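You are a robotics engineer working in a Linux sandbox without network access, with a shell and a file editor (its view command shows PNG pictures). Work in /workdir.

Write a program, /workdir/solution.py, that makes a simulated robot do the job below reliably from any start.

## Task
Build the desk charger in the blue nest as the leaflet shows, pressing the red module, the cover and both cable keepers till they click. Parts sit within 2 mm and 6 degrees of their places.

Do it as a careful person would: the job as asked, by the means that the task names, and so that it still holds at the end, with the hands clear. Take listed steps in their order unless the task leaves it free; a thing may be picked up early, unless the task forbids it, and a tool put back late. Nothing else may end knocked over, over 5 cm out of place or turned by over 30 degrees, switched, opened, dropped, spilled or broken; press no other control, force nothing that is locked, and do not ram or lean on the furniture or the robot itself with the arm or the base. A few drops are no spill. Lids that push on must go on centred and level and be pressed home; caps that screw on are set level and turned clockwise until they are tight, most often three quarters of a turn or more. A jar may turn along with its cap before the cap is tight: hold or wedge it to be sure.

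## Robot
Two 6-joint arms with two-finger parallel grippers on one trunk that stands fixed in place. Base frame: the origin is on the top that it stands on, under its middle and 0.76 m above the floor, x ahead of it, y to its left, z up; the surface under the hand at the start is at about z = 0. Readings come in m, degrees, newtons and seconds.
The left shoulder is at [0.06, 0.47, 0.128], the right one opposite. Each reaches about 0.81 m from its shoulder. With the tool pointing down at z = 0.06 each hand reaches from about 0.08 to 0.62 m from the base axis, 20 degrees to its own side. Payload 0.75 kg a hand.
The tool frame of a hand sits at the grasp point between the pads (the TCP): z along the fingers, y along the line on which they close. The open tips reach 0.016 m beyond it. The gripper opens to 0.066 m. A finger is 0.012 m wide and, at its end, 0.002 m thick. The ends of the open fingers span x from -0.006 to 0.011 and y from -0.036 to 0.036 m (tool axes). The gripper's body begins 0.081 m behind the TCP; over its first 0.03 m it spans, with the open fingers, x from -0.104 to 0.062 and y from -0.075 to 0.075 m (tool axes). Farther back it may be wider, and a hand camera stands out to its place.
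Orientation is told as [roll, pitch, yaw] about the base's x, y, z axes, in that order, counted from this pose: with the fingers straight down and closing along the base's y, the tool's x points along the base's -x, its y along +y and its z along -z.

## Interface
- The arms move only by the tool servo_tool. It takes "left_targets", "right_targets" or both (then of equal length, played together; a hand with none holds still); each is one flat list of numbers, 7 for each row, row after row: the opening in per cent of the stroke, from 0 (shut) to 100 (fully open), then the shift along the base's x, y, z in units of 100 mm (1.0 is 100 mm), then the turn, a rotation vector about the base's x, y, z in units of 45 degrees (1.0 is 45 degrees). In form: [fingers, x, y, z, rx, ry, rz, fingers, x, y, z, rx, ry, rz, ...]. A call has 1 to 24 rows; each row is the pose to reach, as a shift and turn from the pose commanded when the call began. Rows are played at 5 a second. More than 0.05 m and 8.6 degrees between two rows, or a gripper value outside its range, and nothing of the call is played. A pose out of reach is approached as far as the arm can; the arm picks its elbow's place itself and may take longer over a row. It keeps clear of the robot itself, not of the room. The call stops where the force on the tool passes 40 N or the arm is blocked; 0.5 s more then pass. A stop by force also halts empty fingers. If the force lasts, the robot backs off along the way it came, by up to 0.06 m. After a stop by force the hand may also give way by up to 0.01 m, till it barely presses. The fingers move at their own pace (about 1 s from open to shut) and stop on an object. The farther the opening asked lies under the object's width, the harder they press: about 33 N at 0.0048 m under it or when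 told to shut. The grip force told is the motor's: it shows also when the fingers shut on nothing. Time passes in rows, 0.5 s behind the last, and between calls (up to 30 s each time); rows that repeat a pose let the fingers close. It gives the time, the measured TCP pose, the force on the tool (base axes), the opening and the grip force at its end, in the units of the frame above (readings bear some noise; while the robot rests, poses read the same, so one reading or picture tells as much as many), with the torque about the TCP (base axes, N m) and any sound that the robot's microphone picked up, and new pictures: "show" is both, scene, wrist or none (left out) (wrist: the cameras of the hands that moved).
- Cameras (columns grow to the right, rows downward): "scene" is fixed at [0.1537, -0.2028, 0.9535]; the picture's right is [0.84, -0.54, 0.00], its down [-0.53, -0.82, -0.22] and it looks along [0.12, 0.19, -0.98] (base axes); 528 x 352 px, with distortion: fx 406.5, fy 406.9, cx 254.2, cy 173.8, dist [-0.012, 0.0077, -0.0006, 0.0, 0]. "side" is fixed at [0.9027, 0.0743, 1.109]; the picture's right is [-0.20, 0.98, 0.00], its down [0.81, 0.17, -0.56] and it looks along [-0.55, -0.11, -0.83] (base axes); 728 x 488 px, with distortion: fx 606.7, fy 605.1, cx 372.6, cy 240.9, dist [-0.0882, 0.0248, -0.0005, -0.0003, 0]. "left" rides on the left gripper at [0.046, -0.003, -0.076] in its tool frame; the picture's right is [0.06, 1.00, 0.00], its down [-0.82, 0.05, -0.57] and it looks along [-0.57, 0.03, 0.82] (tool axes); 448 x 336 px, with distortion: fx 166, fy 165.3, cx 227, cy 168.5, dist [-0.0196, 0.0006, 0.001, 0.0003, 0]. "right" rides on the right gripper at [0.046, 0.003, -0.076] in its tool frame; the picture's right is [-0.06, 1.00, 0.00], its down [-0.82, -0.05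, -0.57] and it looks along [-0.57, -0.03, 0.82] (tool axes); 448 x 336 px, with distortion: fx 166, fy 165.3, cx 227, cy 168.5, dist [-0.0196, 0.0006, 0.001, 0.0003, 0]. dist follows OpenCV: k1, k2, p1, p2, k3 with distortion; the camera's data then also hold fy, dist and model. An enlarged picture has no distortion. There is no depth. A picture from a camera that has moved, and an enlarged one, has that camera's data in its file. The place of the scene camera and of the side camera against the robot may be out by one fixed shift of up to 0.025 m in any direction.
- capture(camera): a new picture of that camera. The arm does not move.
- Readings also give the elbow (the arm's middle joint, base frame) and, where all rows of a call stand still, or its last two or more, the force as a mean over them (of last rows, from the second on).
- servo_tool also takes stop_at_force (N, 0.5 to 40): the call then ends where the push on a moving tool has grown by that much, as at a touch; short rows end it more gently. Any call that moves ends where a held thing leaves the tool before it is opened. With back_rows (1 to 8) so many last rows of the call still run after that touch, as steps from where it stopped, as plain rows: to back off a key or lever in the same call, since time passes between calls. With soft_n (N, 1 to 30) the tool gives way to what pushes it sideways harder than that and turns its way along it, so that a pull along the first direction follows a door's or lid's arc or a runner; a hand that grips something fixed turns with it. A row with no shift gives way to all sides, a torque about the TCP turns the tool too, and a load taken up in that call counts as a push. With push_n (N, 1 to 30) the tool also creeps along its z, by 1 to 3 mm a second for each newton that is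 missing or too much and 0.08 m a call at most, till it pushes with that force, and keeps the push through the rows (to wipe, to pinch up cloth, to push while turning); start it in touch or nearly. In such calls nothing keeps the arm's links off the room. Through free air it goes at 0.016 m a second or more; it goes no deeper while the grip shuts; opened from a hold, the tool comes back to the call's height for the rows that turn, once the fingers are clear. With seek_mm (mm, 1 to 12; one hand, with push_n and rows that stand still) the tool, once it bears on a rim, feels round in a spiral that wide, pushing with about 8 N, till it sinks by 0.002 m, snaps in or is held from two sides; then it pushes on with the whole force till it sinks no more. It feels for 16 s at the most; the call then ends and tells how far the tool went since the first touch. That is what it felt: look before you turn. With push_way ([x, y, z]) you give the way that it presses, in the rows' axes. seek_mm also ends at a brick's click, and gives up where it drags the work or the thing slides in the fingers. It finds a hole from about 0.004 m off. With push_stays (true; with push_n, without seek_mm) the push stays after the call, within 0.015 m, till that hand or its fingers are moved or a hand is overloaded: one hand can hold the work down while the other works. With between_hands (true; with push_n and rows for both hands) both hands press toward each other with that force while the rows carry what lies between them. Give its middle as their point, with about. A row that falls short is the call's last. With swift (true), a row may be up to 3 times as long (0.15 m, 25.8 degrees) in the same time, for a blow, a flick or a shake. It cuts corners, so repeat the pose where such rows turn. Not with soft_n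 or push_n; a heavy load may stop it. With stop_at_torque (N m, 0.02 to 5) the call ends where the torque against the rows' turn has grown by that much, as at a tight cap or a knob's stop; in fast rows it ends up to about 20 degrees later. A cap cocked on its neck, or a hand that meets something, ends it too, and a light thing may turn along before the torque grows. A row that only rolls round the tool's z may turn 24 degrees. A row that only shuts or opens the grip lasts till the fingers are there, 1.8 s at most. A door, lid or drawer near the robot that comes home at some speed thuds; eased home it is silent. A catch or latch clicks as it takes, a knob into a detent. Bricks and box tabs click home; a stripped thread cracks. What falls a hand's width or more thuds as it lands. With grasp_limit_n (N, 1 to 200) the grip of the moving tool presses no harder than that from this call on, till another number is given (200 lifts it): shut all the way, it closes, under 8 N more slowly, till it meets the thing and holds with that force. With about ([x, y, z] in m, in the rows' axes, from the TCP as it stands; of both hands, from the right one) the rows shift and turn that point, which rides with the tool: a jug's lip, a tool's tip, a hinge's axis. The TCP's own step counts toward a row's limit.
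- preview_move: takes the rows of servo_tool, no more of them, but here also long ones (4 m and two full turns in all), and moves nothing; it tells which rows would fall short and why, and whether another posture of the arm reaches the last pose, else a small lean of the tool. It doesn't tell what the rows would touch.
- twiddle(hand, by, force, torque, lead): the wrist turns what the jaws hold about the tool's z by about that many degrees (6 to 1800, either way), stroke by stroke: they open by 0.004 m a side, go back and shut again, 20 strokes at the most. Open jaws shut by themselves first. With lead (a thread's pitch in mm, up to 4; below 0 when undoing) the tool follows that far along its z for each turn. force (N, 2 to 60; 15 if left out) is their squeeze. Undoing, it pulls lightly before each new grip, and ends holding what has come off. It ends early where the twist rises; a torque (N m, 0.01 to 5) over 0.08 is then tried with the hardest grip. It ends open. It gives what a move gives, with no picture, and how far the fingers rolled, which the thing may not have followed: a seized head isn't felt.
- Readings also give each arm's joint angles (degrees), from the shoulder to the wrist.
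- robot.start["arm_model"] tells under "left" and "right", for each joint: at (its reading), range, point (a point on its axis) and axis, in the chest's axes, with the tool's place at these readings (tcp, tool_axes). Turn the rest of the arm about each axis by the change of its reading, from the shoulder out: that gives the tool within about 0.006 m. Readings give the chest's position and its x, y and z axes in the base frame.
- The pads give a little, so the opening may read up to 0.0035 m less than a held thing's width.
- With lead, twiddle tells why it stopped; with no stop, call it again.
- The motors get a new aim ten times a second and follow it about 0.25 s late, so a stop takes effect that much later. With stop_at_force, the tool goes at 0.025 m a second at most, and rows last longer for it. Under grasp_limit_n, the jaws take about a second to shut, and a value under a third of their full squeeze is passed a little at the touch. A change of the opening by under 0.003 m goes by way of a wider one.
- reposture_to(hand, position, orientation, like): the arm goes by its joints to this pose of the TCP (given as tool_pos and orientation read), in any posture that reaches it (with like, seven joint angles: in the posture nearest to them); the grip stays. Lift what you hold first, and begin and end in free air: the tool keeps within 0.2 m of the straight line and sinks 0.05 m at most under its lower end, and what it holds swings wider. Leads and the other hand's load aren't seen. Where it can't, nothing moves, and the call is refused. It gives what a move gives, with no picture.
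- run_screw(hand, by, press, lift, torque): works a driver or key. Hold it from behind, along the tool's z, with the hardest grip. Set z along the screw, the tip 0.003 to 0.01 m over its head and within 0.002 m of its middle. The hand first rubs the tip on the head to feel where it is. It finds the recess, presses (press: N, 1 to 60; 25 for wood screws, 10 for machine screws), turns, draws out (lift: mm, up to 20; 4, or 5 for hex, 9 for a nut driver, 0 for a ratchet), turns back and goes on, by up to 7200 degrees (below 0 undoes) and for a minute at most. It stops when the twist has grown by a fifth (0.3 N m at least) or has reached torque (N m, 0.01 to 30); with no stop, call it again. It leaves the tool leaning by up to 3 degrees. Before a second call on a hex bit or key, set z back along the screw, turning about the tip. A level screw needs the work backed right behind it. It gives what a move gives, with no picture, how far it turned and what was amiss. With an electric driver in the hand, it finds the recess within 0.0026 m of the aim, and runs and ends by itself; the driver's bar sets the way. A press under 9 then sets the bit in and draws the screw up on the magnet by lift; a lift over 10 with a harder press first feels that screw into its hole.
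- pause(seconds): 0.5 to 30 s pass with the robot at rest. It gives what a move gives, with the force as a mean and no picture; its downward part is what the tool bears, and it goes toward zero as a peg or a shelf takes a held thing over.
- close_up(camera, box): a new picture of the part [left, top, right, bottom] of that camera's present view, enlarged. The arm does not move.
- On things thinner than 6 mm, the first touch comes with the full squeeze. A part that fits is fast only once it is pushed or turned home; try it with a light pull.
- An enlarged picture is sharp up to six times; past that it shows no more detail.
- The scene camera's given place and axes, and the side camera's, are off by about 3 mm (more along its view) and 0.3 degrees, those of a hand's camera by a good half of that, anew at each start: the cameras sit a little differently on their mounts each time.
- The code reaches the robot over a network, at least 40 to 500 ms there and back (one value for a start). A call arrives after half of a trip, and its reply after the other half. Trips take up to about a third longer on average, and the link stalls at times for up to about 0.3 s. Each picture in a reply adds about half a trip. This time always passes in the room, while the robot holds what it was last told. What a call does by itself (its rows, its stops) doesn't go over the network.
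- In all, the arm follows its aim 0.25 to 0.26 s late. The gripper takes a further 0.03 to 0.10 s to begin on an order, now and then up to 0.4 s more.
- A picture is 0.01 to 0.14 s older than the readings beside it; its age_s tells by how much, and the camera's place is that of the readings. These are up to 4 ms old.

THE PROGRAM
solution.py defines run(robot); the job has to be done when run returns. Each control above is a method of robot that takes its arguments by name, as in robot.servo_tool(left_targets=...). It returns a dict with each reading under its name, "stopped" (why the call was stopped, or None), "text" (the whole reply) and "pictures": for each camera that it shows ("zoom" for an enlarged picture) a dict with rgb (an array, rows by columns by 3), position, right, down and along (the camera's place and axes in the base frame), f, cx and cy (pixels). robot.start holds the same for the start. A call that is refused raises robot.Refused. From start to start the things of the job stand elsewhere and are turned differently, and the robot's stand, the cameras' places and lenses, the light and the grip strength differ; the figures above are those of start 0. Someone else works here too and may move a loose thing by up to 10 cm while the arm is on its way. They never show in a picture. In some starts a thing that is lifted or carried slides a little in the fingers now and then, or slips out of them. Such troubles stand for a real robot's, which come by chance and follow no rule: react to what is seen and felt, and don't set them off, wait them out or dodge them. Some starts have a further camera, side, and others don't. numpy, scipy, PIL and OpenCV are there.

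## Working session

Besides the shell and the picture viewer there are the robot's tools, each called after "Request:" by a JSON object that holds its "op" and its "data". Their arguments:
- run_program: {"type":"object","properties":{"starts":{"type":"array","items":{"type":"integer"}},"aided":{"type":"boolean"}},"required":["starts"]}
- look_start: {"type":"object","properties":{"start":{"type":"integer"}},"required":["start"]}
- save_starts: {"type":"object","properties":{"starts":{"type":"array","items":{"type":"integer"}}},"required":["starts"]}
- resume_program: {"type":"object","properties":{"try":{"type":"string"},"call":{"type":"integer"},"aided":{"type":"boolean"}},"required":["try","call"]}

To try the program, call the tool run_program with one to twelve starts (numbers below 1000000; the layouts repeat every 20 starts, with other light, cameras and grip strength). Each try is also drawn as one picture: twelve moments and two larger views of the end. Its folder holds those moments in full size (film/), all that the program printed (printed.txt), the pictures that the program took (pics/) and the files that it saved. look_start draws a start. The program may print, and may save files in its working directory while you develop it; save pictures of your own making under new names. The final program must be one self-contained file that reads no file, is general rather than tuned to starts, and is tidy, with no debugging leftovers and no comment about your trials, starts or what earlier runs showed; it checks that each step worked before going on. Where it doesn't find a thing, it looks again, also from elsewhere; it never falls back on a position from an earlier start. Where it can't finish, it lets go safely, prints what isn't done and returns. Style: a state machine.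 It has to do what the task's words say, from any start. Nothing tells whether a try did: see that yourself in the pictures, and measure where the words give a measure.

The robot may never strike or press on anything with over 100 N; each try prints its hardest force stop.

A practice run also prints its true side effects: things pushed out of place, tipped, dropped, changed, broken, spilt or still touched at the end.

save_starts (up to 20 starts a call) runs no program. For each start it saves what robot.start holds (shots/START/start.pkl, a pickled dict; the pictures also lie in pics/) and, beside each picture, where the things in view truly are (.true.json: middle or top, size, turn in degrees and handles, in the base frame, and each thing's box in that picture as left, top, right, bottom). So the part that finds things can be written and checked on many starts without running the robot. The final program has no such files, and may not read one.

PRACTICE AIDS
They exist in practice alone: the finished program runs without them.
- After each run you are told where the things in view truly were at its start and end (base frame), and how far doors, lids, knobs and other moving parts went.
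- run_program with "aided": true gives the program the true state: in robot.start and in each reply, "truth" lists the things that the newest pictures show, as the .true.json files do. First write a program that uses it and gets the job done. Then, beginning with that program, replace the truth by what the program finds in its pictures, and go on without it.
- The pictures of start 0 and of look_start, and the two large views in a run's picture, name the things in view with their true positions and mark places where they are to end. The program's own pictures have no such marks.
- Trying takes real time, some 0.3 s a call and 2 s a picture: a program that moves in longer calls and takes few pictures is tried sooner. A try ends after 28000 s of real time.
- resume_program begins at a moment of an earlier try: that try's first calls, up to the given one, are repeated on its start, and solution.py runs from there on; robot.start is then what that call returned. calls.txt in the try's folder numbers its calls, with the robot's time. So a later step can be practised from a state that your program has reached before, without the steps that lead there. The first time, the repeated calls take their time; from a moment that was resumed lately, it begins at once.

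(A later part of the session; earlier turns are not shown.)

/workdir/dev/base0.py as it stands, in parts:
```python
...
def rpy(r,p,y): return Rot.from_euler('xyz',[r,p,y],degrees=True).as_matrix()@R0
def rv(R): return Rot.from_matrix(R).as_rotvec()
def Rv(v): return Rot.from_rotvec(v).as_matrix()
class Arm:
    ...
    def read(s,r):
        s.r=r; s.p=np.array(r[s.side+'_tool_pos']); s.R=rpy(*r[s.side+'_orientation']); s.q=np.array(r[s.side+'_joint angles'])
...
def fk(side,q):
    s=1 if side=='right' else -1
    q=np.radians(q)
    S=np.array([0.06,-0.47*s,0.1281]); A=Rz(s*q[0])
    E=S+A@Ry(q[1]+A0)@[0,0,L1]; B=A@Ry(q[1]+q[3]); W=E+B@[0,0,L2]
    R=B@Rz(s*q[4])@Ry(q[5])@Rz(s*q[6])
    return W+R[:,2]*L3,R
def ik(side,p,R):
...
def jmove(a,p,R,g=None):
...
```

```bash
cd /workdir && cat > /tmp/t2.py <<'E'
exec(open('/workdir/dev/base0.py').read())
L=pickle.load(open(sys.argv[1],'rb'))
k=[0,1,3,4,5,6]
def jac(side,q):
    p,R=fk(side,q); J=[]
    for j in k:
        d=np.zeros(7); d[j]=1e-3; p2,R2=fk(side,q+d); J.append(np.r_[p2-p,rv(R2@R.T)]/np.radians(1e-3))
    return np.array(J).T
f=lambda x,n=2:' '.join(f'%{n+4}.{n}f'%v for v in x)
for i,e in enumerate(L):
    qr=ik(e['side'],e['p'],e['R']); qc=ik(e['side'],e['cp'],e['cR'])
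    tau=jac(e['side'],qr).T@np.r_[e['F'],e['M']]
    if e['tag']=='repost': q0=qc
    if i<2: q0=qc
    if e['tag']=='sweep' and i%2 and i>14: continue
    print(e['tag'][:5].ljust(5),'%5.2f'%(qc-q0)[0],'| c-r',f((qc-qr)[k]),'| tau',f(tau),'|',f((e['p']-e['cp'])*1000,1),'|',f(e['F'],1), '%5.1f'%(e['p'][2]*1000))
E
python /tmp/t2.py runs/008_start0/e3.pkl
```

```text
start  0.00 | c-r   0.00   0.00   0.00   0.00   0.00   0.00 | tau  -0.31  -0.03  -0.01  -0.18   0.05   0.04 |   0.0   0.0   0.0 |   0.5  -0.7   0.2 304.3
still  0.00 | c-r   0.01  -0.02   0.04   0.00  -0.02   0.01 | tau   0.25  -0.21   0.24   0.20   0.26  -0.04 |   0.1   0.0   0.1 |  -1.6  -0.4  -0.3 304.4
repos  0.00 | c-r   0.08  -0.36  -0.04  -0.03  -0.21  -0.31 | tau   0.33  -1.66  -1.60   0.18  -0.28   0.14 |   0.1  -1.3  -2.8 |  -0.5   2.1   4.0  87.2
still  0.00 | c-r   0.09  -0.48  -0.21  -0.07  -0.11  -0.08 | tau  -0.17  -0.89   0.17  -0.07   0.46  -0.04 |  -0.2  -1.9  -4.5 |  -0.4  -2.8   2.2  85.5
sweep  0.00 | c-r   0.08  -0.49  -0.23  -0.07  -0.09  -0.10 | tau  -0.38  -0.39   0.39  -0.14   0.36  -0.04 |  -0.3  -1.9  -4.6 |   0.2  -2.6   0.9  85.4
sweep  0.25 | c-r   0.30  -0.27  -0.51  -0.04   0.26   0.11 | tau   0.02  -1.08  -0.60  -0.13   0.04  -0.05 |   1.3  -2.6  -4.4 |  -0.1  -0.5   2.5  85.2
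sweep  0.50 | c-r   0.28  -0.15  -0.72   0.19   0.51   0.29 | tau  -0.45  -1.03  -0.14  -0.46   0.29  -0.17 |   1.8  -2.9  -4.6 |   0.8  -2.4   2.4  84.6
sweep  0.75 | c-r   0.48  -0.47  -0.76   0.09   0.07   0.52 | tau  -0.18   0.32   2.56  -0.25   1.52  -0.14 |   2.2  -5.2  -7.1 |  -1.8  -8.2  -0.2  81.7
sweep  1.00 | c-r   0.28  -0.29  -0.92   0.32   0.29   0.43 | tau  -0.53   0.65   2.68  -0.50   1.46  -0.19 |   1.7  -4.9  -6.5 |  -0.7  -8.2  -1.0  81.9
sweep  1.25 | c-r   0.25  -0.40  -0.96   0.30   0.15   0.10 | tau  -0.02   0.53   3.61  -0.24   2.16  -0.17 |   1.2  -5.7  -7.5 |  -2.9 -11.2  -0.3  80.5
sweep  1.50 | c-r   0.19  -0.34  -1.03   0.16   0.29  -0.02 | tau   0.23   0.64   2.84  -0.04   1.67  -0.05 |   0.4  -5.3  -7.4 |  -2.8  -8.0  -0.6  80.2
sweep  1.75 | c-r   0.42  -0.46  -0.83  -0.05  -0.06   0.26 | tau  -0.22   0.70   3.38  -0.31   1.93  -0.11 |   1.3  -5.7  -7.2 |  -2.1 -10.2  -0.8  80.0
sweep  2.00 | c-r   0.24  -0.34  -0.92   0.16   0.08   0.19 | tau  -0.20   0.12   1.92  -0.35   1.34  -0.18 |   0.7  -5.4  -6.8 |  -0.8  -6.4   0.6  80.0
sweep  2.25 | c-r   0.25  -0.31  -0.88   0.34   0.07   0.22 | tau  -0.23   1.11   3.87  -0.37   2.09  -0.18 |   1.5  -5.4  -6.4 |  -2.0 -11.1  -1.7  80.0
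sweep  2.50 | c-r   0.10  -0.23  -1.02   0.41   0.23   0.13 | tau  -0.10   0.34   3.13  -0.33   1.94  -0.18 |   0.7  -5.4  -6.5 |  -2.0 -10.2   0.1  79.5
sweep  3.00 | c-r   0.44  -0.35  -0.96   0.04   0.18   0.24 | tau  -0.09  -0.06   2.16  -0.22   1.59  -0.06 |   1.9  -5.5  -7.0 |  -1.5  -7.5   1.2  78.3
sweep  2.50 | c-r  -0.05  -0.64  -0.66   0.01  -0.24  -0.29 | tau   0.11   0.25   1.27   0.20   0.85   0.13 |  -1.6  -4.7  -7.6 |  -1.5  -3.5   0.1  78.4
sweep  2.00 | c-r  -0.30  -1.05  -0.26  -0.04  -0.02  -0.38 | tau  -0.01  -0.47  -1.94   0.24  -1.05   0.15 |  -2.9  -1.6  -8.8 |   1.2   5.8   0.7  78.0
sweep  1.50 | c-r  -0.45  -1.42   0.05   0.05  -0.09  -0.33 | tau   0.27  -0.14  -2.60   0.37  -1.68   0.16 |  -3.4  -0.3 -10.1 |   1.4   8.9  -0.5  77.5
sweep  1.00 | c-r  -0.41  -1.71   0.15   0.07  -0.22  -0.37 | tau  -0.20   0.03  -2.89   0.09  -1.96   0.07 |  -3.0  -0.4 -11.7 |   3.2   9.8  -1.1  76.7
sweep  0.50 | c-r  -0.33  -1.63   0.03   0.04  -0.26  -0.25 | tau   0.05  -0.47  -3.69   0.16  -2.22   0.06 |  -2.8  -1.2 -11.7 |   3.3  11.6   0.1  77.5
sweep  0.00 | c-r  -0.31  -1.75   0.16  -0.01  -0.35  -0.30 | tau   0.03  -0.22  -3.46   0.17  -2.19   0.11 |  -2.7  -0.9 -11.9 |   3.3  11.3  -0.5  78.1
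sweep -0.50 | c-r  -0.27  -1.66   0.07  -0.06  -0.43  -0.24 | tau   0.50   0.27  -3.13   0.30  -2.21   0.08 |  -2.8  -1.5 -11.6 |   2.4  11.5  -1.7  79.2
sweep -1.00 | c-r  -0.33  -1.60  -0.09  -0.08  -0.19  -0.39 | tau   0.36   0.05  -3.17   0.22  -2.12   0.09 |  -3.3  -1.4 -12.0 |   2.7  11.0  -1.1  79.7
sweep -1.50 | c-r  -0.23  -1.75   0.02  -0.23  -0.08  -0.24 | tau   0.17  -0.03  -3.33   0.14  -2.17   0.14 |  -2.8  -0.5 -12.6 |   3.3  11.2  -0.9  80.0
sweep -2.00 | c-r  -0.39  -1.74   0.19  -0.01  -0.47  -0.59 | tau   0.30  -0.23  -3.40   0.27  -2.18   0.15 |  -3.3  -0.7 -11.7 |   3.0  11.0  -0.5  81.8
sweep -2.50 | c-r  -0.42  -1.71   0.23  -0.10  -0.56  -0.10 | tau   0.17   0.12  -3.17   0.17  -2.14   0.12 |  -3.8  -0.5 -11.3 |   3.5  10.9  -1.2  83.1
sweep -3.00 | c-r  -0.32  -1.50  -0.03   0.07  -0.26  -0.11 | tau  -0.24   0.12  -3.23  -0.05  -2.18   0.06 |  -2.7  -1.1 -11.1 |   4.8  10.6  -1.2  84.3
sweep -2.50 | c-r   0.16  -1.12  -0.45   0.36  -0.31   0.09 | tau  -0.13   1.10   1.01  -0.24   0.11  -0.17 |   0.6  -4.9 -10.3 |   0.3  -1.2  -2.8  84.1
sweep -2.00 | c-r   0.50  -0.78  -0.63   0.06  -0.18   0.47 | tau  -0.18   0.75   2.72  -0.21   1.54  -0.14 |   1.9  -5.7  -8.7 |  -2.1  -7.4  -1.0  84.8
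sweep -1.50 | c-r   0.14  -0.46  -0.86   0.42   0.03   0.17 | tau   0.04   0.37   2.38  -0.14   1.48  -0.17 |   0.5  -5.4  -7.5 |  -2.3  -7.0  -0.1  85.1
sweep -1.00 | c-r   0.41  -0.15  -1.17   0.11   0.35   0.47 | tau  -0.37   0.43   3.04  -0.35   1.82  -0.16 |   1.3  -6.2  -6.8 |  -2.1  -9.5  -0.3  84.9
sweep -0.50 | c-r   0.30  -0.35  -1.04   0.23   0.15   0.13 | tau  -0.49   0.84   3.65  -0.41   2.03  -0.17 |   1.0  -6.1  -7.5 |  -2.1 -10.8  -1.2  83.3
sweep  0.00 | c-r   0.29  -0.34  -1.09   0.53   0.31   0.29 | tau  -0.43   0.63   2.93  -0.39   1.70  -0.15 |   2.0  -6.1  -7.7 |  -1.5  -8.8  -0.7  82.3
pause  0.00 | c-r   0.25  -0.39  -1.00   0.53   0.27   0.25 | tau  -0.42   0.38   2.35  -0.39   1.43  -0.17 |   1.8  -5.7  -7.6 |  -1.0  -7.4  -0.2  82.4
rand   0.68 | c-r   0.30  -1.48  -1.43   0.12   0.37   0.34 | tau  -0.21   2.12   1.27  -0.37  -0.23  -0.19 |   0.4  -7.3 -17.9 |   1.0   0.0  -5.5  92.5
rand   1.15 | c-r   0.50  -0.36  -0.06  -0.32   0.13  -0.12 | tau  -0.23  -1.57  -1.57   0.09  -0.22   0.16 |   2.3  -1.0  -2.8 |   0.8   1.9   4.0  78.5
pause  1.15 | c-r   0.42  -0.47  -0.27  -0.15   0.21  -0.26 | tau  -0.41  -1.33  -1.28  -0.02  -0.15   0.15 |   2.0  -1.9  -4.5 |   1.1   1.3   3.4  76.8
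rand   1.15 | c-r   0.33  -1.84  -0.70   0.17  -0.05  -0.22 | tau  -0.42   1.66   0.29  -0.18  -0.46   0.08 |   1.3  -5.8 -16.7 |   1.7   2.6  -4.0  84.1
rand  -1.88 | c-r  -0.59  -0.49  -0.31   0.38   0.48  -0.01 | tau  -0.11  -1.00  -0.25  -0.11   0.22  -0.11 |  -2.9   0.5  -5.0 |   0.0  -1.6   2.4  76.5
pause -1.88 | c-r  -0.55  -0.52  -0.31   0.35   0.41  -0.05 | tau   0.65  -1.06  -0.26   0.15   0.22  -0.16 |  -2.8   0.2  -5.2 |  -1.7  -1.1   2.5  76.3
rand   0.93 | c-r   0.28  -0.60  -1.15  -0.20   0.08  -0.49 | tau  -0.35   0.90   2.87   0.04   1.65   0.15 |  -0.7  -6.7  -9.8 |  -2.0  -7.6  -1.0  77.6
rand  -0.95 | c-r  -0.35  -1.50   0.01  -0.03  -0.06  -0.52 | tau   0.11   0.08  -3.08   0.03  -2.25   0.10 |  -2.9  -0.6 -10.4 |   3.0  10.2  -2.0  69.8
pause -0.95 | c-r  -0.33  -1.40  -0.23  -0.04  -0.01  -0.40 | tau   0.17   0.09  -3.17   0.19  -2.19   0.15 |  -3.2  -1.7 -10.8 |   2.9  10.8  -1.7  69.4
rand   0.47 | c-r   0.26  -1.53  -0.52  -0.08   0.14  -0.54 | tau  -0.46   0.94  -1.32  -0.08  -1.47   0.15 |   0.4  -4.0 -13.1 |   2.8   5.9  -3.6  73.4
rand   1.66 | c-r   0.16  -0.25  -0.57  -0.04   0.04  -0.08 | tau  -0.34  -0.77   0.48  -0.13   0.82   0.01 |   0.0  -3.6  -4.4 |  -0.2  -3.2   2.8  66.5
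pause  1.66 | c-r   0.15  -0.28  -0.61  -0.04   0.11  -0.09 | tau   0.14  -0.61   0.42   0.01   0.66  -0.01 |  -0.1  -3.6  -4.8 |  -1.1  -2.4   2.2  66.1
rand  -0.25 | c-r  -0.35  -0.49  -0.93   0.21  -0.14  -0.32 | tau   0.53   0.92   3.29   0.24   1.90   0.11 |  -3.7  -5.0  -8.3 |  -4.4  -8.5  -1.1  81.9
rand   0.40 | c-r   0.24  -1.79  -0.08   0.33  -0.28  -0.23 | tau  -0.36   0.66  -1.56  -0.22  -1.52  -0.03 |   2.0  -3.1 -13.8 |   2.9   6.3  -2.5  91.3
pause  0.40 | c-r   0.19  -1.78  -0.06   0.32  -0.41  -0.27 | tau  -0.37   1.19  -0.91  -0.27  -1.28  -0.06 |   1.5  -3.3 -13.6 |   2.7   5.3  -3.6  91.5
rand   0.65 | c-r   0.26  -0.04  -0.29  -0.16  -0.11   0.21 | tau  -0.17  -1.21  -1.43  -0.11  -0.39  -0.13 |   0.6  -2.4  -1.5 |   1.4   2.0   2.7  62.6
rand   2.48 | c-r   0.27  -0.30  -1.17  -0.05   0.23  -0.02 | tau  -0.34   1.01   2.29  -0.21   1.16  -0.05 |  -0.0  -6.6  -7.4 |  -0.6  -5.6  -1.4  60.5
pause  2.48 | c-r   0.24  -0.32  -1.13  -0.02   0.31  -0.06 | tau  -0.18   0.20   1.59  -0.13   1.09   0.00 |  -0.0  -6.1  -7.4 |  -0.9  -4.8   0.6  60.5
rand  -0.43 | c-r  -0.32  -1.36  -0.29  -0.19   0.30   0.17 | tau   0.15  -0.24  -3.54   0.03  -2.42  -0.09 |  -3.4  -1.1 -10.8 |   3.6  10.9  -1.6  61.0
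rand   2.34 | c-r   0.29  -1.58  -0.14   0.04  -0.04   0.20 | tau  -0.28   0.06  -3.17  -0.20  -2.13  -0.05 |   1.5  -2.5 -12.0 |   3.7  10.6  -1.1  83.9
pause  2.34 | c-r   0.25  -1.51  -0.18  -0.04   0.06   0.10 | tau  -0.60   0.03  -2.03  -0.30  -1.50  -0.12 |   1.1  -2.2 -11.7 |   3.5   6.2  -1.1  84.2
rand   1.95 | c-r  -0.21  -0.30  -0.90   0.10   0.07  -0.43 | tau   0.12   1.01   3.61   0.20   1.95   0.17 |  -2.5  -4.4  -6.3 |  -3.5  -9.9  -1.5  78.6
rand   0.19 | c-r  -0.16  -1.82  -0.49   0.01  -0.63  -0.20 | tau  -0.04   2.07   1.09   0.09  -0.10   0.10 |  -2.9  -5.2 -15.9 |   0.2   1.1  -4.7  87.6
pause  0.19 | c-r  -0.15  -1.72  -0.46   0.15  -0.58  -0.15 | tau   0.23   1.86   0.56   0.16  -0.36   0.02 |  -2.3  -5.0 -15.0 |   0.2   2.6  -4.3  88.5
press  0.00 | c-r  -0.16  -0.19   0.04  -0.22  -0.32   0.84 | tau   0.54  -1.33  -1.16   0.23  -0.11  -0.11 |  -2.1  -0.5  -1.2 |  -0.6   1.5   3.3  58.8
press  0.00 | c-r  -0.10  -0.26  -0.00  -0.22  -0.21   0.60 | tau   0.72  -1.81  -1.33   0.28  -0.03  -0.13 |  -1.7  -0.6  -1.9 |  -1.1   1.2   4.5  48.1
press  0.00 | c-r  -0.06  -0.25  -0.11  -0.25  -0.21   0.56 | tau   0.01  -1.43  -1.29  -0.03  -0.15  -0.11 |  -1.7  -1.3  -2.3 |   0.7   1.4   3.5  41.7
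press  0.00 | c-r  -0.05  -0.35  -0.06  -0.16  -0.28   0.53 | tau   0.75  -1.61  -1.11   0.27   0.07  -0.10 |  -1.4  -1.5  -2.8 |  -1.3   1.1   4.2  37.2
press  0.00 | c-r  -0.04  -0.30  -0.03  -0.25  -0.24   0.39 | tau  -0.08  -1.80  -1.29  -0.11  -0.01  -0.12 |  -1.5  -1.1  -2.3 |   0.7   0.6   4.5  33.7
press  0.00 | c-r  -0.03  -0.12   0.07  -0.25  -0.51   0.40 | tau   0.48  -3.61  -2.79   0.10  -0.18  -0.08 |  -1.4  -1.2  -0.6 |  -0.2   2.5   8.8  31.4
press  0.00 | c-r  -0.05   0.38   0.14  -0.21  -0.90   0.36 | tau   0.01  -5.52  -3.94  -0.03  -0.03  -0.12 |  -1.4  -1.2   3.4 |   1.0   2.2  13.8  31.4
press  0.00 | c-r  -0.05   0.85   0.27  -0.19  -1.40   0.35 | tau   0.22  -7.35  -3.10   0.00   1.40  -0.14 |  -1.4  -1.3   7.4 |  -1.4  -3.7  20.1  31.4
press  0.00 | c-r  -0.06   1.32   0.42  -0.16  -1.91   0.32 | tau   0.07 -10.16  -4.37  -0.02   1.80  -0.10 |  -1.4  -1.3  11.4 |  -1.6  -5.1  27.5  31.4
press  0.00 | c-r  -0.04   1.92   0.33  -0.21  -2.12   0.37 | tau   0.30 -12.59  -5.39   0.07   2.25  -0.13 |  -1.4  -1.4  15.4 |  -2.5  -6.3  34.2  31.4
press  0.00 | c-r  -0.28   2.38   0.51  -0.55  -2.70   0.32 | tau   0.45   0.23   0.91   0.36   0.40   0.14 |  -4.0  -0.5  19.5 |  -2.2  -2.2  -0.3  31.5
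lift   0.28 | c-r   0.01  -0.46  -0.30   0.34   0.20   0.03 | tau   0.04   1.16   0.13   0.10  -0.48   0.03 |   0.4  -2.2  -4.7 |   0.4   1.8  -3.5  31.8
lift   0.28 | c-r   0.01  -0.75  -0.60   0.36   0.37   0.03 | tau  -0.12   1.85   0.47   0.02  -0.55   0.01 |   0.0  -3.8  -8.1 |   0.9   1.9  -5.3  33.4
lift   0.28 | c-r   0.04  -0.77  -0.67   0.33   0.36   0.08 | tau  -0.09   2.33   1.52   0.09  -0.06   0.08 |   0.0  -4.2  -8.6 |  -0.1  -0.4  -5.9  37.9
lift   0.28 | c-r   0.04  -0.67  -0.72   0.33   0.31   0.08 | tau   0.37   2.13   1.44   0.24  -0.04   0.03 |  -0.1  -4.4  -8.1 |  -1.1  -0.2  -5.4  43.4
lift   0.28 | c-r   0.01  -0.72  -0.74   0.33   0.38   0.06 | tau   0.32   2.99   2.15   0.20   0.09   0.02 |  -0.2  -4.2  -8.6 |  -1.1  -0.7  -7.3  47.9
lift   0.28 | c-r   0.05  -0.88  -0.68   0.30   0.38   0.12 | tau  -0.58   2.23   1.43  -0.15  -0.10   0.04 |   0.1  -4.0  -9.5 |   1.2  -0.6  -5.7  52.0
lift   0.28 | c-r   0.08  -0.80  -0.75   0.32   0.48   0.14 | tau   0.07   2.49   1.61   0.11  -0.09   0.03 |   0.4  -4.0  -9.3 |  -0.3  -0.1  -6.3  57.2
lift   0.28 | c-r   0.03  -0.96  -0.48   0.32   0.36   0.10 | tau   0.02   2.57   1.78   0.13  -0.05   0.07 |   0.4  -2.8  -9.2 |  -0.4  -0.5  -6.5  62.3
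lift   0.28 | c-r   0.02  -0.98  -0.47   0.32   0.37   0.10 | tau  -0.10   2.39   1.68   0.03  -0.02   0.02 |   0.4  -2.6  -9.3 |   0.0  -0.6  -6.0  67.2
lift   0.28 | c-r   0.07  -0.90  -0.62   0.29   0.33   0.15 | tau   0.33   2.30   1.37   0.21  -0.23   0.01 |   0.4  -3.4  -9.4 |  -0.7   0.5  -6.0  72.1
lift   0.28 | c-r   0.06  -1.03  -0.40   0.31   0.36   0.14 | tau   0.24   2.46   1.69   0.17  -0.06   0.01 |   0.8  -2.2  -9.4 |  -0.7  -0.2  -6.2  77.1
lift   0.28 | c-r   0.06  -1.01  -0.33   0.29   0.16   0.15 | tau   0.37   2.44   1.60   0.24  -0.12   0.01 |   0.7  -2.3  -8.9 |  -0.9   0.2  -6.2  82.6
lift   0.28 | c-r   0.05  -0.88  -0.33   0.31   0.14   0.14 | tau   0.61   2.49   1.83   0.36   0.03   0.03 |   0.7  -2.2  -8.0 |  -1.7  -0.2  -6.2  88.5
lift   0.28 | c-r   0.06  -0.88  -0.36   0.31   0.16   0.15 | tau   0.01   1.88   1.45   0.13   0.02   0.10 |   0.8  -2.2  -8.1 |  -0.5  -0.7  -4.8  93.4
```

```bash
cd /workdir && cat > dev/e4.py <<'E'
LOG=[]
def rec(tag,a,qt=None):
    r=a.r; s=a.side
    LOG.append(dict(tag=tag,side=s,cp=a.cp.copy(),cR=a.cR.copy(),p=a.p.copy(),R=a.R.copy(),q=a.q.copy(),F=np.array(r[s+'_ft_force']),M=np.array(r[s+'_ft_torque']),t=r['clock'],qt=qt))
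def qrows(a,qs,tag,qt=None,**kw):
    P=[fk(a.side,q) for q in qs]
    rws=[[a.g,*((x-a.cp)*10),*(np.degrees(rv(y@a.cR.T))/45)] for x,y in P]
    r=a.robot.servo_tool(**{a.side+'_targets':[float(x) for row in rws for x in row]},**kw)
    a.cp,a.cR=P[-1]; a.read(r); rec(tag,a,qt); return r
def run(robot):
    T=robot.start['truth']; nest=[t for t in T if t['name']=='assembly nest'][0]
    side='left' if nest['centre'][1]>0 else 'right'; other='left' if side=='right' else 'right'
    b=Arm(robot,other); jmove(b,*fk(other,ik(other,b.p+[0,0.1 if other=='left' else -0.1,0.05],b.R)))
    a=Arm(robot,side)
    c=np.array(nest['centre']); s=1 if side=='right' else -1
    P=np.array([c[0],c[1],0.10]); 
    r=robot.reposture_to(hand=side,position=[float(x) for x in P],orientation=[0,0,s*60.])
    a.read(r); a.cp=P.copy(); a.cR=rpy(0,0,s*60); rec('creep',a)
    for t in (.5,.5,1,1,2,4,8,16): a.read(robot.pause(seconds=t)); rec('creep',a)
    q0=ik(side,a.cp,a.cR); E=np.eye(7)
    for x in np.arange(0.07,1.3,.07): qrows(a,[q0+(E[0]+E[6])*x],'waist')
    for t in (1,2,4): a.read(robot.pause(seconds=t)); rec('creep',a)
    rng=np.random.default_rng(0)
    D=np.array([.33,.68,0,.52,.15,.25,.3]); mask=D>0
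    for i in range(12):
        q=q0+mask*rng.uniform(-1,1,7)
        qrows(a,[q+D*k*np.array([1,1,1,-1,1,1,1]) for k in (1.6,1.6,-1.4,-1.4,1.2,1.2,-1,-1,.8,.8,-.6,-.6,0)],'dith',q)
        if i%4==0: a.read(robot.pause(seconds=2)); rec('dith+',a,q)
    o=ik(side,a.cp,a.cR)-ik(side,a.p,a.R)
    for i in range(10):
        p=a.p+rng.normal(0,0.002,3); p[2]=0.093+rng.normal(0,.002); R=Rv(rng.normal(0,0.008,3))@rpy(0,0,s*60); qt=ik(side,p,R)
        for it in range(4):
            d=qt-ik(side,a.p,a.R)
            if it: o+=0.8*d
            k=np.clip(d/0.04,-1,1)*0.85
            qrows(a,[qt+o+D*k]*3+[qt+o],f'edge{it}',qt)
        a.read(robot.pause(seconds=2)); rec('edge+',a,qt)
    pickle.dump(LOG,open('e3.pkl','wb'))
E
cat dev/base0.py dev/e4.py > solution.py
cat > /tmp/t2.py <<'E'
exec(open('/workdir/dev/base0.py').read())
L=pickle.load(open(sys.argv[1],'rb'))
k=[0,1,3,4,5,6]
f=lambda x,n=2:' '.join(f'%{n+4}.{n}f'%v for v in x)
for i,e in enumerate(L):
    if len(sys.argv)>2 and e['tag'][:4] not in sys.argv[2]: continue
    qr=ik(e['side'],e['p'],e['R']); qc=ik(e['side'],e['cp'],e['cR']) if e['qt'] is None else e['qt']
    pt,Rt=fk(e['side'],qc)
    print(e['tag'][:5].ljust(5),'%5.1f'%e['t'],'|',f((qc-qr)[k]),'|',f((e['p']-pt)*1000,1),'|',f(e['F'],0), f(e['p']*1000,1) if e['tag']=='waist' else '')
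E
```

```text
(no output)
```

Request:
{"op": "run_program", "data": {"starts": [0,7], "aided": true}}

```text
start 0: the program ran to its end; ended at 194 s after 96 calls; force stops 0; side effects: none; picture: runs/009_start0/film.png
truly, at the start (base frame, m): assembly nest middle [0.19, -0.075, 0.011], turned -76.0 degrees; lower housing middle [0.46, 0.158, 0.021], turned 179.0 degrees; main board middle [0.517, -0.119, 0.018], turned -81.0 degrees; mains inlet middle [0.254, 0.15, 0.011], turned 110.0 degrees; blue port block middle [0.517, -0.065, 0.009], turned 6.0 degrees; orange port block middle [0.362, 0.066, 0.023], turned 162.0 degrees; cooling block middle [0.379, -0.142, 0.021], turned -90.0 degrees; light guide middle [0.277, 0.058, 0.016], turned 4.0 degrees; control module middle [0.202, 0.063, 0.003], turned -66.0 degrees; top cover middle [0.277, -0.224, 0.013], turned 178.0 degrees; cable keeper middle [0.445, -0.027, 0.02], turned -50.0 degrees; cable keeper middle [0.348, -0.014, 0.02], turned 127.0 degrees; feeder side door middle [0.445, -0.459, 0.271], turned to 0.0 degrees (shut 0.0, open 110.0); kit tray middle [0.395, -0.022, 0.006], turned -90.0 degrees; closing jig middle [0.33, 0.22, 0.021], turned -90.0 degrees; torn foam tray middle [0.446, -0.294, 0.01], turned -105.0 degrees
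truly, at the end (base frame, m): assembly nest middle [0.19, -0.075, 0.011], turned -76.0 degrees; lower housing middle [0.46, 0.158, 0.021], turned 179.0 degrees; main board middle [0.517, -0.119, 0.018], turned -81.0 degrees; mains inlet middle [0.254, 0.15, 0.011], turned 110.0 degrees; blue port block middle [0.517, -0.065, 0.009], turned 6.0 degrees; orange port block middle [0.362, 0.066, 0.023], turned 162.0 degrees; cooling block middle [0.379, -0.142, 0.021], turned -90.0 degrees; light guide middle [0.277, 0.058, 0.016], turned 4.0 degrees; control module middle [0.202, 0.063, 0.003], turned -66.0 degrees; top cover middle [0.277, -0.224, 0.013], turned 178.0 degrees; cable keeper middle [0.445, -0.027, 0.02], turned -50.0 degrees; cable keeper middle [0.348, -0.014, 0.02], turned 127.0 degrees; kit tray middle [0.395, -0.022, 0.006], turned -90.0 degrees; closing jig middle [0.33, 0.22, 0.021], turned -90.0 degrees; screwed charger board middle [0.475, 0.22, 0.02], turned -80.0 degrees; fitted charger board middle [0.291, 0.334, 0.01], turned -50.0 degrees
truly, parts that move: feeder side door turns from 0 (shut) to 110 (open) degrees: 0 at the start, 0 to 0 on the way, 0 at the end

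start 7: the program ran to its end; ended at 205 s after 96 calls; force stops 0; side effects: none; picture: runs/009_start7/film.png
truly, at the start (base frame, m): assembly nest middle [0.179, -0.134, 0.011], turned 105.0 degrees; lower housing middle [0.457, 0.04, 0.02], turned -90.0 degrees; main board middle [0.308, -0.26, 0.02], turned -28.0 degrees; mains inlet middle [0.222, 0.046, 0.011], turned -91.0 degrees; blue port block middle [0.345, -0.148, 0.023], turned -165.0 degrees; orange port block middle [0.346, -0.082, 0.023], turned -73.0 degrees; cooling block middle [0.506, -0.225, 0.012], turned -180.0 degrees; light guide middle [0.177, 0.031, 0.016], turned 112.0 degrees; control module middle [0.325, 0.048, 0.018], turned -90.0 degrees; top cover middle [0.457, -0.088, 0.018], turned -90.0 degrees; cable keeper middle [0.275, 0.092, 0.008], turned 34.0 degrees; cable keeper middle [0.469, -0.186, 0.019], turned -88.0 degrees; closing jig middle [0.33, 0.17, 0.021], turned -90.0 degrees; kit tray middle [0.395, -0.072, 0.006], turned -90.0 degrees; feeder side door middle [0.445, -0.509, 0.271], turned to 0.0 degrees (shut 0.0, open 110.0); screwed charger board middle [0.475, 0.17, 0.02], turned -80.0 degrees
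truly, at the end (base frame, m): assembly nest middle [0.179, -0.134, 0.011], turned 105.0 degrees; lower housing middle [0.457, 0.04, 0.02], turned -90.0 degrees; main board middle [0.308, -0.26, 0.02], turned -28.0 degrees; mains inlet middle [0.222, 0.046, 0.011], turned -91.0 degrees; blue port block middle [0.345, -0.148, 0.023], turned -165.0 degrees; orange port block middle [0.346, -0.082, 0.023], turned -73.0 degrees; cooling block middle [0.506, -0.225, 0.012], turned -180.0 degrees; light guide middle [0.177, 0.031, 0.016], turned 112.0 degrees; control module middle [0.325, 0.048, 0.018], turned -90.0 degrees; top cover middle [0.457, -0.088, 0.018], turned -90.0 degrees; cable keeper middle [0.275, 0.092, 0.008], turned 34.0 degrees; cable keeper middle [0.469, -0.186, 0.019], turned -88.0 degrees; kit tray middle [0.395, -0.072, 0.006], turned -90.0 degrees; closing jig middle [0.33, 0.17, 0.021], turned -90.0 degrees; fitted charger board middle [0.291, 0.284, 0.01], turned -50.0 degrees; charger middle [0.3, 0.292, 0.01], turned -50.0 degrees
truly, parts that move: feeder side door turns from 0 (shut) to 110 (open) degrees: 0 at the start, 0 to 0 on the way, 0 at the end
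```

```bash
cd /workdir && python /tmp/t2.py runs/009_start0/e3.pkl;  python /tmp/t2.py runs/009_start7/e3.pkl dith
```

```text
creep   2.9 |   0.04  -0.50   0.19   0.02  -0.51  -0.67 |  -0.0  -1.1  -2.7 |   -0    2    4 
creep   4.0 |   0.00  -0.55   0.16   0.13  -0.46  -0.74 |   0.1  -1.1  -3.2 |    1    2    4 
creep   5.1 |  -0.00  -0.53   0.08   0.13  -0.40  -0.74 |  -0.0  -1.3  -3.4 |    1    1    4 
creep   6.7 |  -0.01  -0.52   0.02   0.13  -0.34  -0.75 |  -0.1  -1.4  -3.7 |   -0    1    3 
creep   8.3 |   0.03  -0.61   0.06   0.03  -0.28  -0.48 |  -0.0  -1.0  -4.1 |    0    3    3 
creep  10.9 |   0.03  -0.57  -0.25  -0.08   0.01  -0.34 |  -0.5  -1.5  -5.3 |    1    5    1 
creep  15.6 |  -0.01  -0.62  -0.34   0.01   0.03  -0.41 |  -0.7  -1.9  -6.1 |    1    3    2 
creep  24.2 |  -0.00  -0.61  -0.49  -0.02   0.08  -0.40 |  -0.9  -2.5  -6.8 |   -0    1    1 
creep  40.8 |   0.06  -0.62  -0.58  -0.14   0.10  -0.19 |  -1.0  -2.9  -7.3 |    0    0    0 
waist  41.6 |   0.13  -0.62  -0.58  -0.14   0.10  -0.12 |  -0.5  -3.1  -7.3 |   -0    1    1 189.0 -77.9  92.7
waist  42.4 |   0.20  -0.63  -0.59  -0.14   0.12  -0.05 |  -0.0  -3.2  -7.4 |   -0   -0    1 189.0 -77.9  92.6
waist  43.2 |   0.27  -0.63  -0.59  -0.14   0.12   0.02 |   0.4  -3.4  -7.4 |    1   -1    1 189.0 -77.9  92.6
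waist  44.0 |   0.34  -0.63  -0.59  -0.14   0.12   0.09 |   0.9  -3.5  -7.4 |    0   -0    2 189.0 -77.9  92.6
waist  44.8 |   0.39  -0.64  -0.57  -0.14   0.11   0.14 |   1.3  -3.6  -7.4 |    0   -2    1 188.9 -77.8  92.6
waist  45.6 |   0.40  -0.63  -0.58  -0.14   0.12   0.15 |   1.4  -3.6  -7.4 |    0   -2    0 188.5 -77.7  92.6
waist  46.5 |   0.47  -0.63  -0.58  -0.14   0.12   0.22 |   1.9  -3.8  -7.4 |    1   -3    1 188.5 -77.7  92.6
waist  47.3 |   0.31  -0.64  -0.55  -0.14   0.09   0.16 |   0.8  -3.4  -7.3 |   -0   -4    0 186.9 -77.1  92.7
waist  48.1 |   0.32  -0.58  -0.64  -0.12   0.22   0.17 |   1.0  -3.4  -7.3 |   -1   -3   -0 186.6 -77.0  92.7
waist  48.9 |   0.30  -0.61  -0.63  -0.12   0.24   0.15 |   0.8  -3.3  -7.5 |    1    0    0 186.0 -76.7  92.5
waist  49.7 |   0.37  -0.67  -0.56  -0.15   0.14   0.22 |   1.2  -3.4  -7.6 |    2    0   -0 185.9 -76.7  92.4
waist  50.5 |   0.39  -0.65  -0.58  -0.15   0.13   0.24 |   1.3  -3.6  -7.5 |    0   -4   -1 185.5 -76.7  92.5
waist  51.4 |   0.40  -0.64  -0.59  -0.15   0.13   0.26 |   1.4  -3.6  -7.5 |   -0   -3   -1 185.1 -76.6  92.5
waist  52.2 |   0.47  -0.66  -0.56  -0.15   0.13   0.32 |   1.9  -3.7  -7.5 |   -0   -4   -0 185.1 -76.5  92.5
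waist  53.0 |   0.39  -0.65  -0.56  -0.15   0.11   0.25 |   1.4  -3.5  -7.4 |    1    1    1 184.1 -76.2  92.6
waist  53.8 |   0.39  -0.66  -0.55  -0.15   0.11   0.25 |   1.3  -3.5  -7.4 |    0    1    0 183.6 -76.0  92.6
waist  54.6 |   0.39  -0.65  -0.56  -0.16   0.11   0.25 |   1.3  -3.5  -7.4 |    2    2   -0 183.1 -75.9  92.6
waist  55.4 |   0.46  -0.65  -0.57  -0.16   0.13   0.32 |   1.8  -3.7  -7.5 |    1   -0   -0 183.1 -75.9  92.5
creep  57.0 |   0.45  -0.65  -0.58  -0.16   0.13   0.30 |   1.7  -3.7  -7.5 |    2    1   -0 
creep  59.6 |   0.42  -0.64  -0.59  -0.16   0.14   0.28 |   1.5  -3.7  -7.5 |    2   -0    0 
creep  64.2 |   0.37  -0.68  -0.55  -0.16   0.14   0.32 |   1.2  -3.4  -7.6 |    1    0   -0 
dith   67.5 |  -0.04  -0.93  -0.50   0.15  -0.30  -0.15 |  -1.1  -3.9  -9.2 |   -1   -6   -2 
dith+  70.1 |  -0.07  -0.92  -0.45   0.17  -0.26  -0.18 |  -1.1  -3.5  -8.9 |   -1   -5   -2 
dith   73.3 |   0.09  -0.98  -0.50  -0.11   0.21   0.30 |  -0.5  -2.5  -9.4 |   -0    0   -1 
dith   76.6 |  -0.01  -1.01  -0.36  -0.08   0.09  -0.03 |  -1.0  -1.9  -9.1 |    1    2   -1 
dith   79.8 |   0.02  -0.97  -0.56  -0.08   0.09   0.09 |  -1.2  -3.1  -9.6 |   -2   -4    0 
dith   83.0 |  -0.17  -1.15  -0.52   0.01   0.11  -0.03 |  -2.1  -2.6 -10.8 |    0    3   -0 
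dith+  85.6 |  -0.15  -1.15  -0.51   0.01   0.09  -0.02 |  -2.0  -2.6 -10.7 |   -0    2   -0 
dith   88.9 |  -0.05  -1.01  -0.53  -0.12   0.25  -0.07 |  -1.6  -2.3  -9.8 |    3    8    0 
dith   92.1 |  -0.06  -1.05  -0.40  -0.14  -0.15   0.19 |  -1.9  -2.9  -9.4 |   -0    1   -1 
dith   95.3 |   0.01  -0.95  -0.56  -0.19   0.05   0.11 |  -1.6  -3.3  -9.5 |   -0    1   -2 
dith   98.5 |   0.09  -1.16  -0.45  -0.19   0.19   0.17 |  -0.7  -2.3 -10.7 |    3    7   -0 
dith+ 101.1 |   0.04  -1.10  -0.52   0.11   0.05   0.11 |  -0.4  -3.3 -10.6 |    1    2   -2 
dith  104.3 |  -0.27  -0.90  -0.64   0.13  -0.20  -0.46 |  -2.9  -3.8  -9.8 |   -1   -2   -2 
dith  107.6 |  -0.05  -1.01  -0.47   0.12  -0.19  -0.09 |  -1.2  -3.9  -9.4 |    0   -2   -2 
dith  110.9 |   0.06  -1.02  -0.54   0.13  -0.17   0.12 |  -0.4  -4.4  -9.8 |    1   -3   -3 
edge0 112.3 |  -0.15   0.25  -0.16  -0.18   0.32  -0.23 |  -1.4   0.9   1.0 |    2    6   -0 
edge1 113.7 |  -0.13  -0.13   0.11   0.10  -0.24  -0.22 |  -0.6  -0.1  -0.4 |    0    2   -0 
edge2 115.1 |   0.03  -0.04   0.10  -0.25   0.06   0.07 |  -0.3   0.9   0.2 |    0    1   -1 
edge3 116.5 |  -0.02  -0.02   0.07   0.17  -0.01   0.06 |   0.5   0.2   0.1 |   -0   -1   -1 
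edge+ 119.2 |  -0.03  -0.03   0.11   0.17  -0.05   0.05 |   0.5   0.3   0.3 |    0   -0   -1 
edge0 120.6 |  -0.07  -0.08   0.34   0.34  -0.37  -0.07 |   0.7   0.3   1.1 |   -0    2    0 
edge1 122.0 |  -0.07   0.11  -0.29   0.00   0.54   0.05 |  -0.4   0.5  -0.6 |    0    2   -1 
edge2 123.4 |   0.21  -0.11   0.21  -0.28  -0.51   0.03 |   0.3  -0.8   0.3 |   -0   -4   -1 
edge3 124.8 |  -0.01   0.04  -0.11   0.32   0.36  -0.01 |   1.1   0.4  -0.2 |    2    3    0 
edge+ 127.4 |  -0.02   0.06  -0.15   0.32   0.39  -0.02 |   1.0   0.3  -0.3 |    2    3    0 
edge0 128.8 |  -0.22   0.11  -0.33   0.23   0.20  -0.13 |  -1.1  -0.7  -0.8 |   -1   -2   -2 
edge1 130.3 |  -0.09  -0.06   0.05   0.08  -0.18   0.05 |  -0.5  -0.2  -0.2 |   -1   -1   -2 
edge2 131.7 |   0.41  -0.07   0.12  -0.35   0.35   0.12 |   2.3   1.2   0.1 |   -0    0   -1 
edge3 133.1 |   0.15  -0.08   0.16   0.08  -0.27  -0.01 |   1.2  -0.5   0.2 |    0   -0   -1 
edge+ 135.7 |   0.13  -0.08   0.18   0.08  -0.29   0.07 |   1.1  -0.4   0.3 |    0   -2   -2 
edge0 137.1 |   0.14  -0.02   0.12   0.10   0.14   0.41 |   1.5   0.7   0.4 |    2    6    0 
edge1 138.5 |   0.16   0.01  -0.03  -0.14  -0.32   0.14 |   0.2  -1.4  -0.1 |    1    1   -2 
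edge2 139.9 |  -0.23   0.05  -0.09   0.27   0.43  -0.53 |  -0.5   1.3  -0.1 |    2    4   -1 
edge3 141.3 |  -0.12  -0.01   0.13  -0.08  -0.67   0.24 |  -1.6  -1.2   0.5 |   -3   -6   -2 
edge+ 143.9 |  -0.13   0.02   0.15  -0.06  -0.62   0.22 |  -1.5  -0.9   0.8 |   -1   -4   -3 
edge0 145.4 |  -0.08  -0.15   0.16   0.21  -0.30  -0.21 |   0.1  -0.3  -0.3 |    1    5   -1 
edge1 146.8 |  -0.11   0.09  -0.05  -0.12   0.14  -0.02 |  -1.0   0.6   0.4 |    3   10    1 
edge2 148.2 |  -0.09   0.07  -0.04   0.05  -0.09   0.04 |  -0.6  -0.3   0.3 |    1    2   -0 
edge3 149.6 |  -0.02   0.07  -0.04  -0.04   0.03  -0.05 |  -0.2  -0.0   0.3 |   -1   -2   -2 
edge+ 152.2 |  -0.00   0.04   0.04  -0.06  -0.12  -0.03 |  -0.2  -0.1   0.5 |   -1   -3   -2 
edge0 153.6 |   0.17   0.18  -0.31  -0.32   0.08   0.24 |  -0.3  -1.3  -0.3 |   -2   -2   -1 
edge1 155.0 |   0.07  -0.27   0.26   0.08  -0.23  -0.01 |   0.8   0.2  -0.7 |    1    3   -0 
edge2 156.4 |   0.04  -0.07   0.05   0.07   0.20  -0.03 |   0.7   0.7  -0.3 |    2    4   -1 
edge3 158.0 |   0.07  -0.01   0.04  -0.17   0.09   0.29 |   0.1   0.5   0.1 |    3    9   -0 
edge+ 160.6 |   0.06   0.02   0.02  -0.17   0.08   0.28 |   0.0   0.4   0.2 |    2    4   -1 
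edge0 162.0 |  -0.03   0.15  -0.09   0.06  -0.09   0.13 |  -0.2  -0.7   0.7 |    1    0   -2 
edge1 163.4 |  -0.05  -0.00  -0.02   0.11   0.19  -0.02 |   0.2   0.5  -0.1 |    1    3   -0 
edge2 164.9 |  -0.02  -0.02  -0.00   0.04  -0.11  -0.05 |  -0.1  -0.4  -0.1 |    1    1   -2 
edge3 166.3 |  -0.02   0.07  -0.05  -0.20   0.21  -0.07 |  -0.6   0.7   0.3 |    1    4    0 
edge+ 168.9 |  -0.02   0.10  -0.06  -0.20   0.20  -0.06 |  -0.6   0.6   0.4 |    2    4   -0 
edge0 170.3 |  -0.21  -0.06   0.02  -0.00   0.06  -0.33 |  -1.3   0.7  -0.4 |   -0    1   -1 
edge1 171.8 |   0.02  -0.07   0.05  -0.03  -0.07  -0.10 |   0.1  -0.0  -0.3 |    2    6   -0 
edge2 173.2 |   0.03   0.23  -0.11  -0.05   0.20   0.03 |   0.2   0.2   1.1 |   -0    1   -0 
edge3 174.6 |   0.01  -0.11   0.25  -0.00  -0.65   0.08 |  -0.2  -0.9   0.4 |   -0   -1   -1 
edge+ 177.2 |  -0.00  -0.06   0.20   0.02  -0.55   0.06 |  -0.2  -0.8   0.5 |    0    2    1 
edge0 178.6 |   0.18  -0.06   0.02  -0.13  -0.20   0.28 |   0.6  -0.9  -0.3 |    1    1   -1 
edge1 180.0 |   0.09  -0.02  -0.02  -0.08  -0.00   0.08 |   0.3  -0.3  -0.2 |    1    0   -2 
edge2 181.4 |   0.12  -0.02   0.01  -0.11   0.27   0.11 |   0.7   0.8  -0.0 |    2    8   -0 
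edge3 182.8 |   0.01  -0.02   0.07   0.06  -0.42  -0.06 |  -0.1  -1.2   0.2 |   -0   -1   -2 
edge+ 185.4 |  -0.01   0.02   0.05   0.08  -0.35   0.02 |  -0.1  -1.0   0.4 |   -1   -0   -1 
edge0 186.8 |   0.01  -0.08   0.25   0.22  -0.31  -0.02 |   0.8   0.0   0.6 |    2    0   -2 
edge1 188.3 |  -0.01   0.01   0.02  -0.26   0.13  -0.05 |  -0.7   0.8   0.2 |    2    7    1 
edge2 189.7 |  -0.00  -0.06   0.00   0.28  -0.31  -0.05 |   0.5  -1.3  -0.4 |    1   -1   -1 
edge3 191.1 |   0.02   0.26  -0.08  -0.13   0.06   0.13 |  -0.3   0.0   1.4 |    0   -0   -1 
edge+ 193.7 |   0.01   0.27  -0.08  -0.13   0.05   0.12 |  -0.4   0.0   1.5 |    1    0   -1 
dith   71.5 |   0.08  -0.73  -0.74  -0.10   0.08   0.01 |  -1.2  -4.0  -8.1 |    1    1   -1 
dith+  74.2 |   0.06  -0.68  -0.78  -0.08   0.16  -0.02 |  -1.2  -3.9  -7.9 |    0    1   -2 
dith   77.5 |   0.06  -0.61  -0.56  -0.04  -0.17   0.20 |  -1.1  -4.0  -6.2 |    0    2   -1 
dith   80.8 |   0.11  -0.84  -0.36   0.05  -0.09  -0.08 |  -0.1  -2.9  -6.9 |    0   -1   -0 
dith   84.1 |   0.03  -0.83  -0.47   0.02  -0.03   0.06 |  -0.9  -3.2  -7.3 |    1    7   -0 
dith   87.5 |   0.25  -0.98  -0.37   0.01  -0.07   0.34 |   0.5  -3.3  -7.8 |    2    2   -1 
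dith+  90.2 |   0.23  -0.99  -0.35   0.01  -0.09   0.32 |   0.4  -3.2  -7.7 |    1    3   -1 
dith   93.5 |  -0.24  -0.56  -0.80   0.10   0.35  -0.27 |  -2.3  -3.1  -7.2 |   -0    3   -0 
dith   96.8 |  -0.00  -0.58  -0.76  -0.09   0.25   0.29 |  -1.5  -3.5  -7.1 |    1    4    0 
dith  100.2 |   0.13  -0.56  -0.66  -0.07  -0.03   0.04 |  -0.8  -4.3  -6.5 |   -0   -0   -0 
dith  103.5 |  -0.14  -0.65  -0.71   0.08   0.11   0.12 |  -1.9  -3.5  -7.5 |    0    1   -1 
dith+ 106.2 |  -0.13  -0.67  -0.67   0.08   0.09   0.13 |  -1.8  -3.4  -7.4 |    1    1   -0 
dith  109.5 |   0.18  -0.73  -0.72   0.02   0.31   0.29 |   0.0  -3.5  -8.1 |    2    6   -0 
dith  112.9 |  -0.02  -0.84  -0.36  -0.04  -0.03  -0.11 |  -1.2  -2.6  -6.7 |    2    5   -0 
dith  116.2 |   0.22  -0.80  -0.82   0.18   0.32  -0.06 |   0.5  -4.6  -8.7 |    2    2   -2 
```

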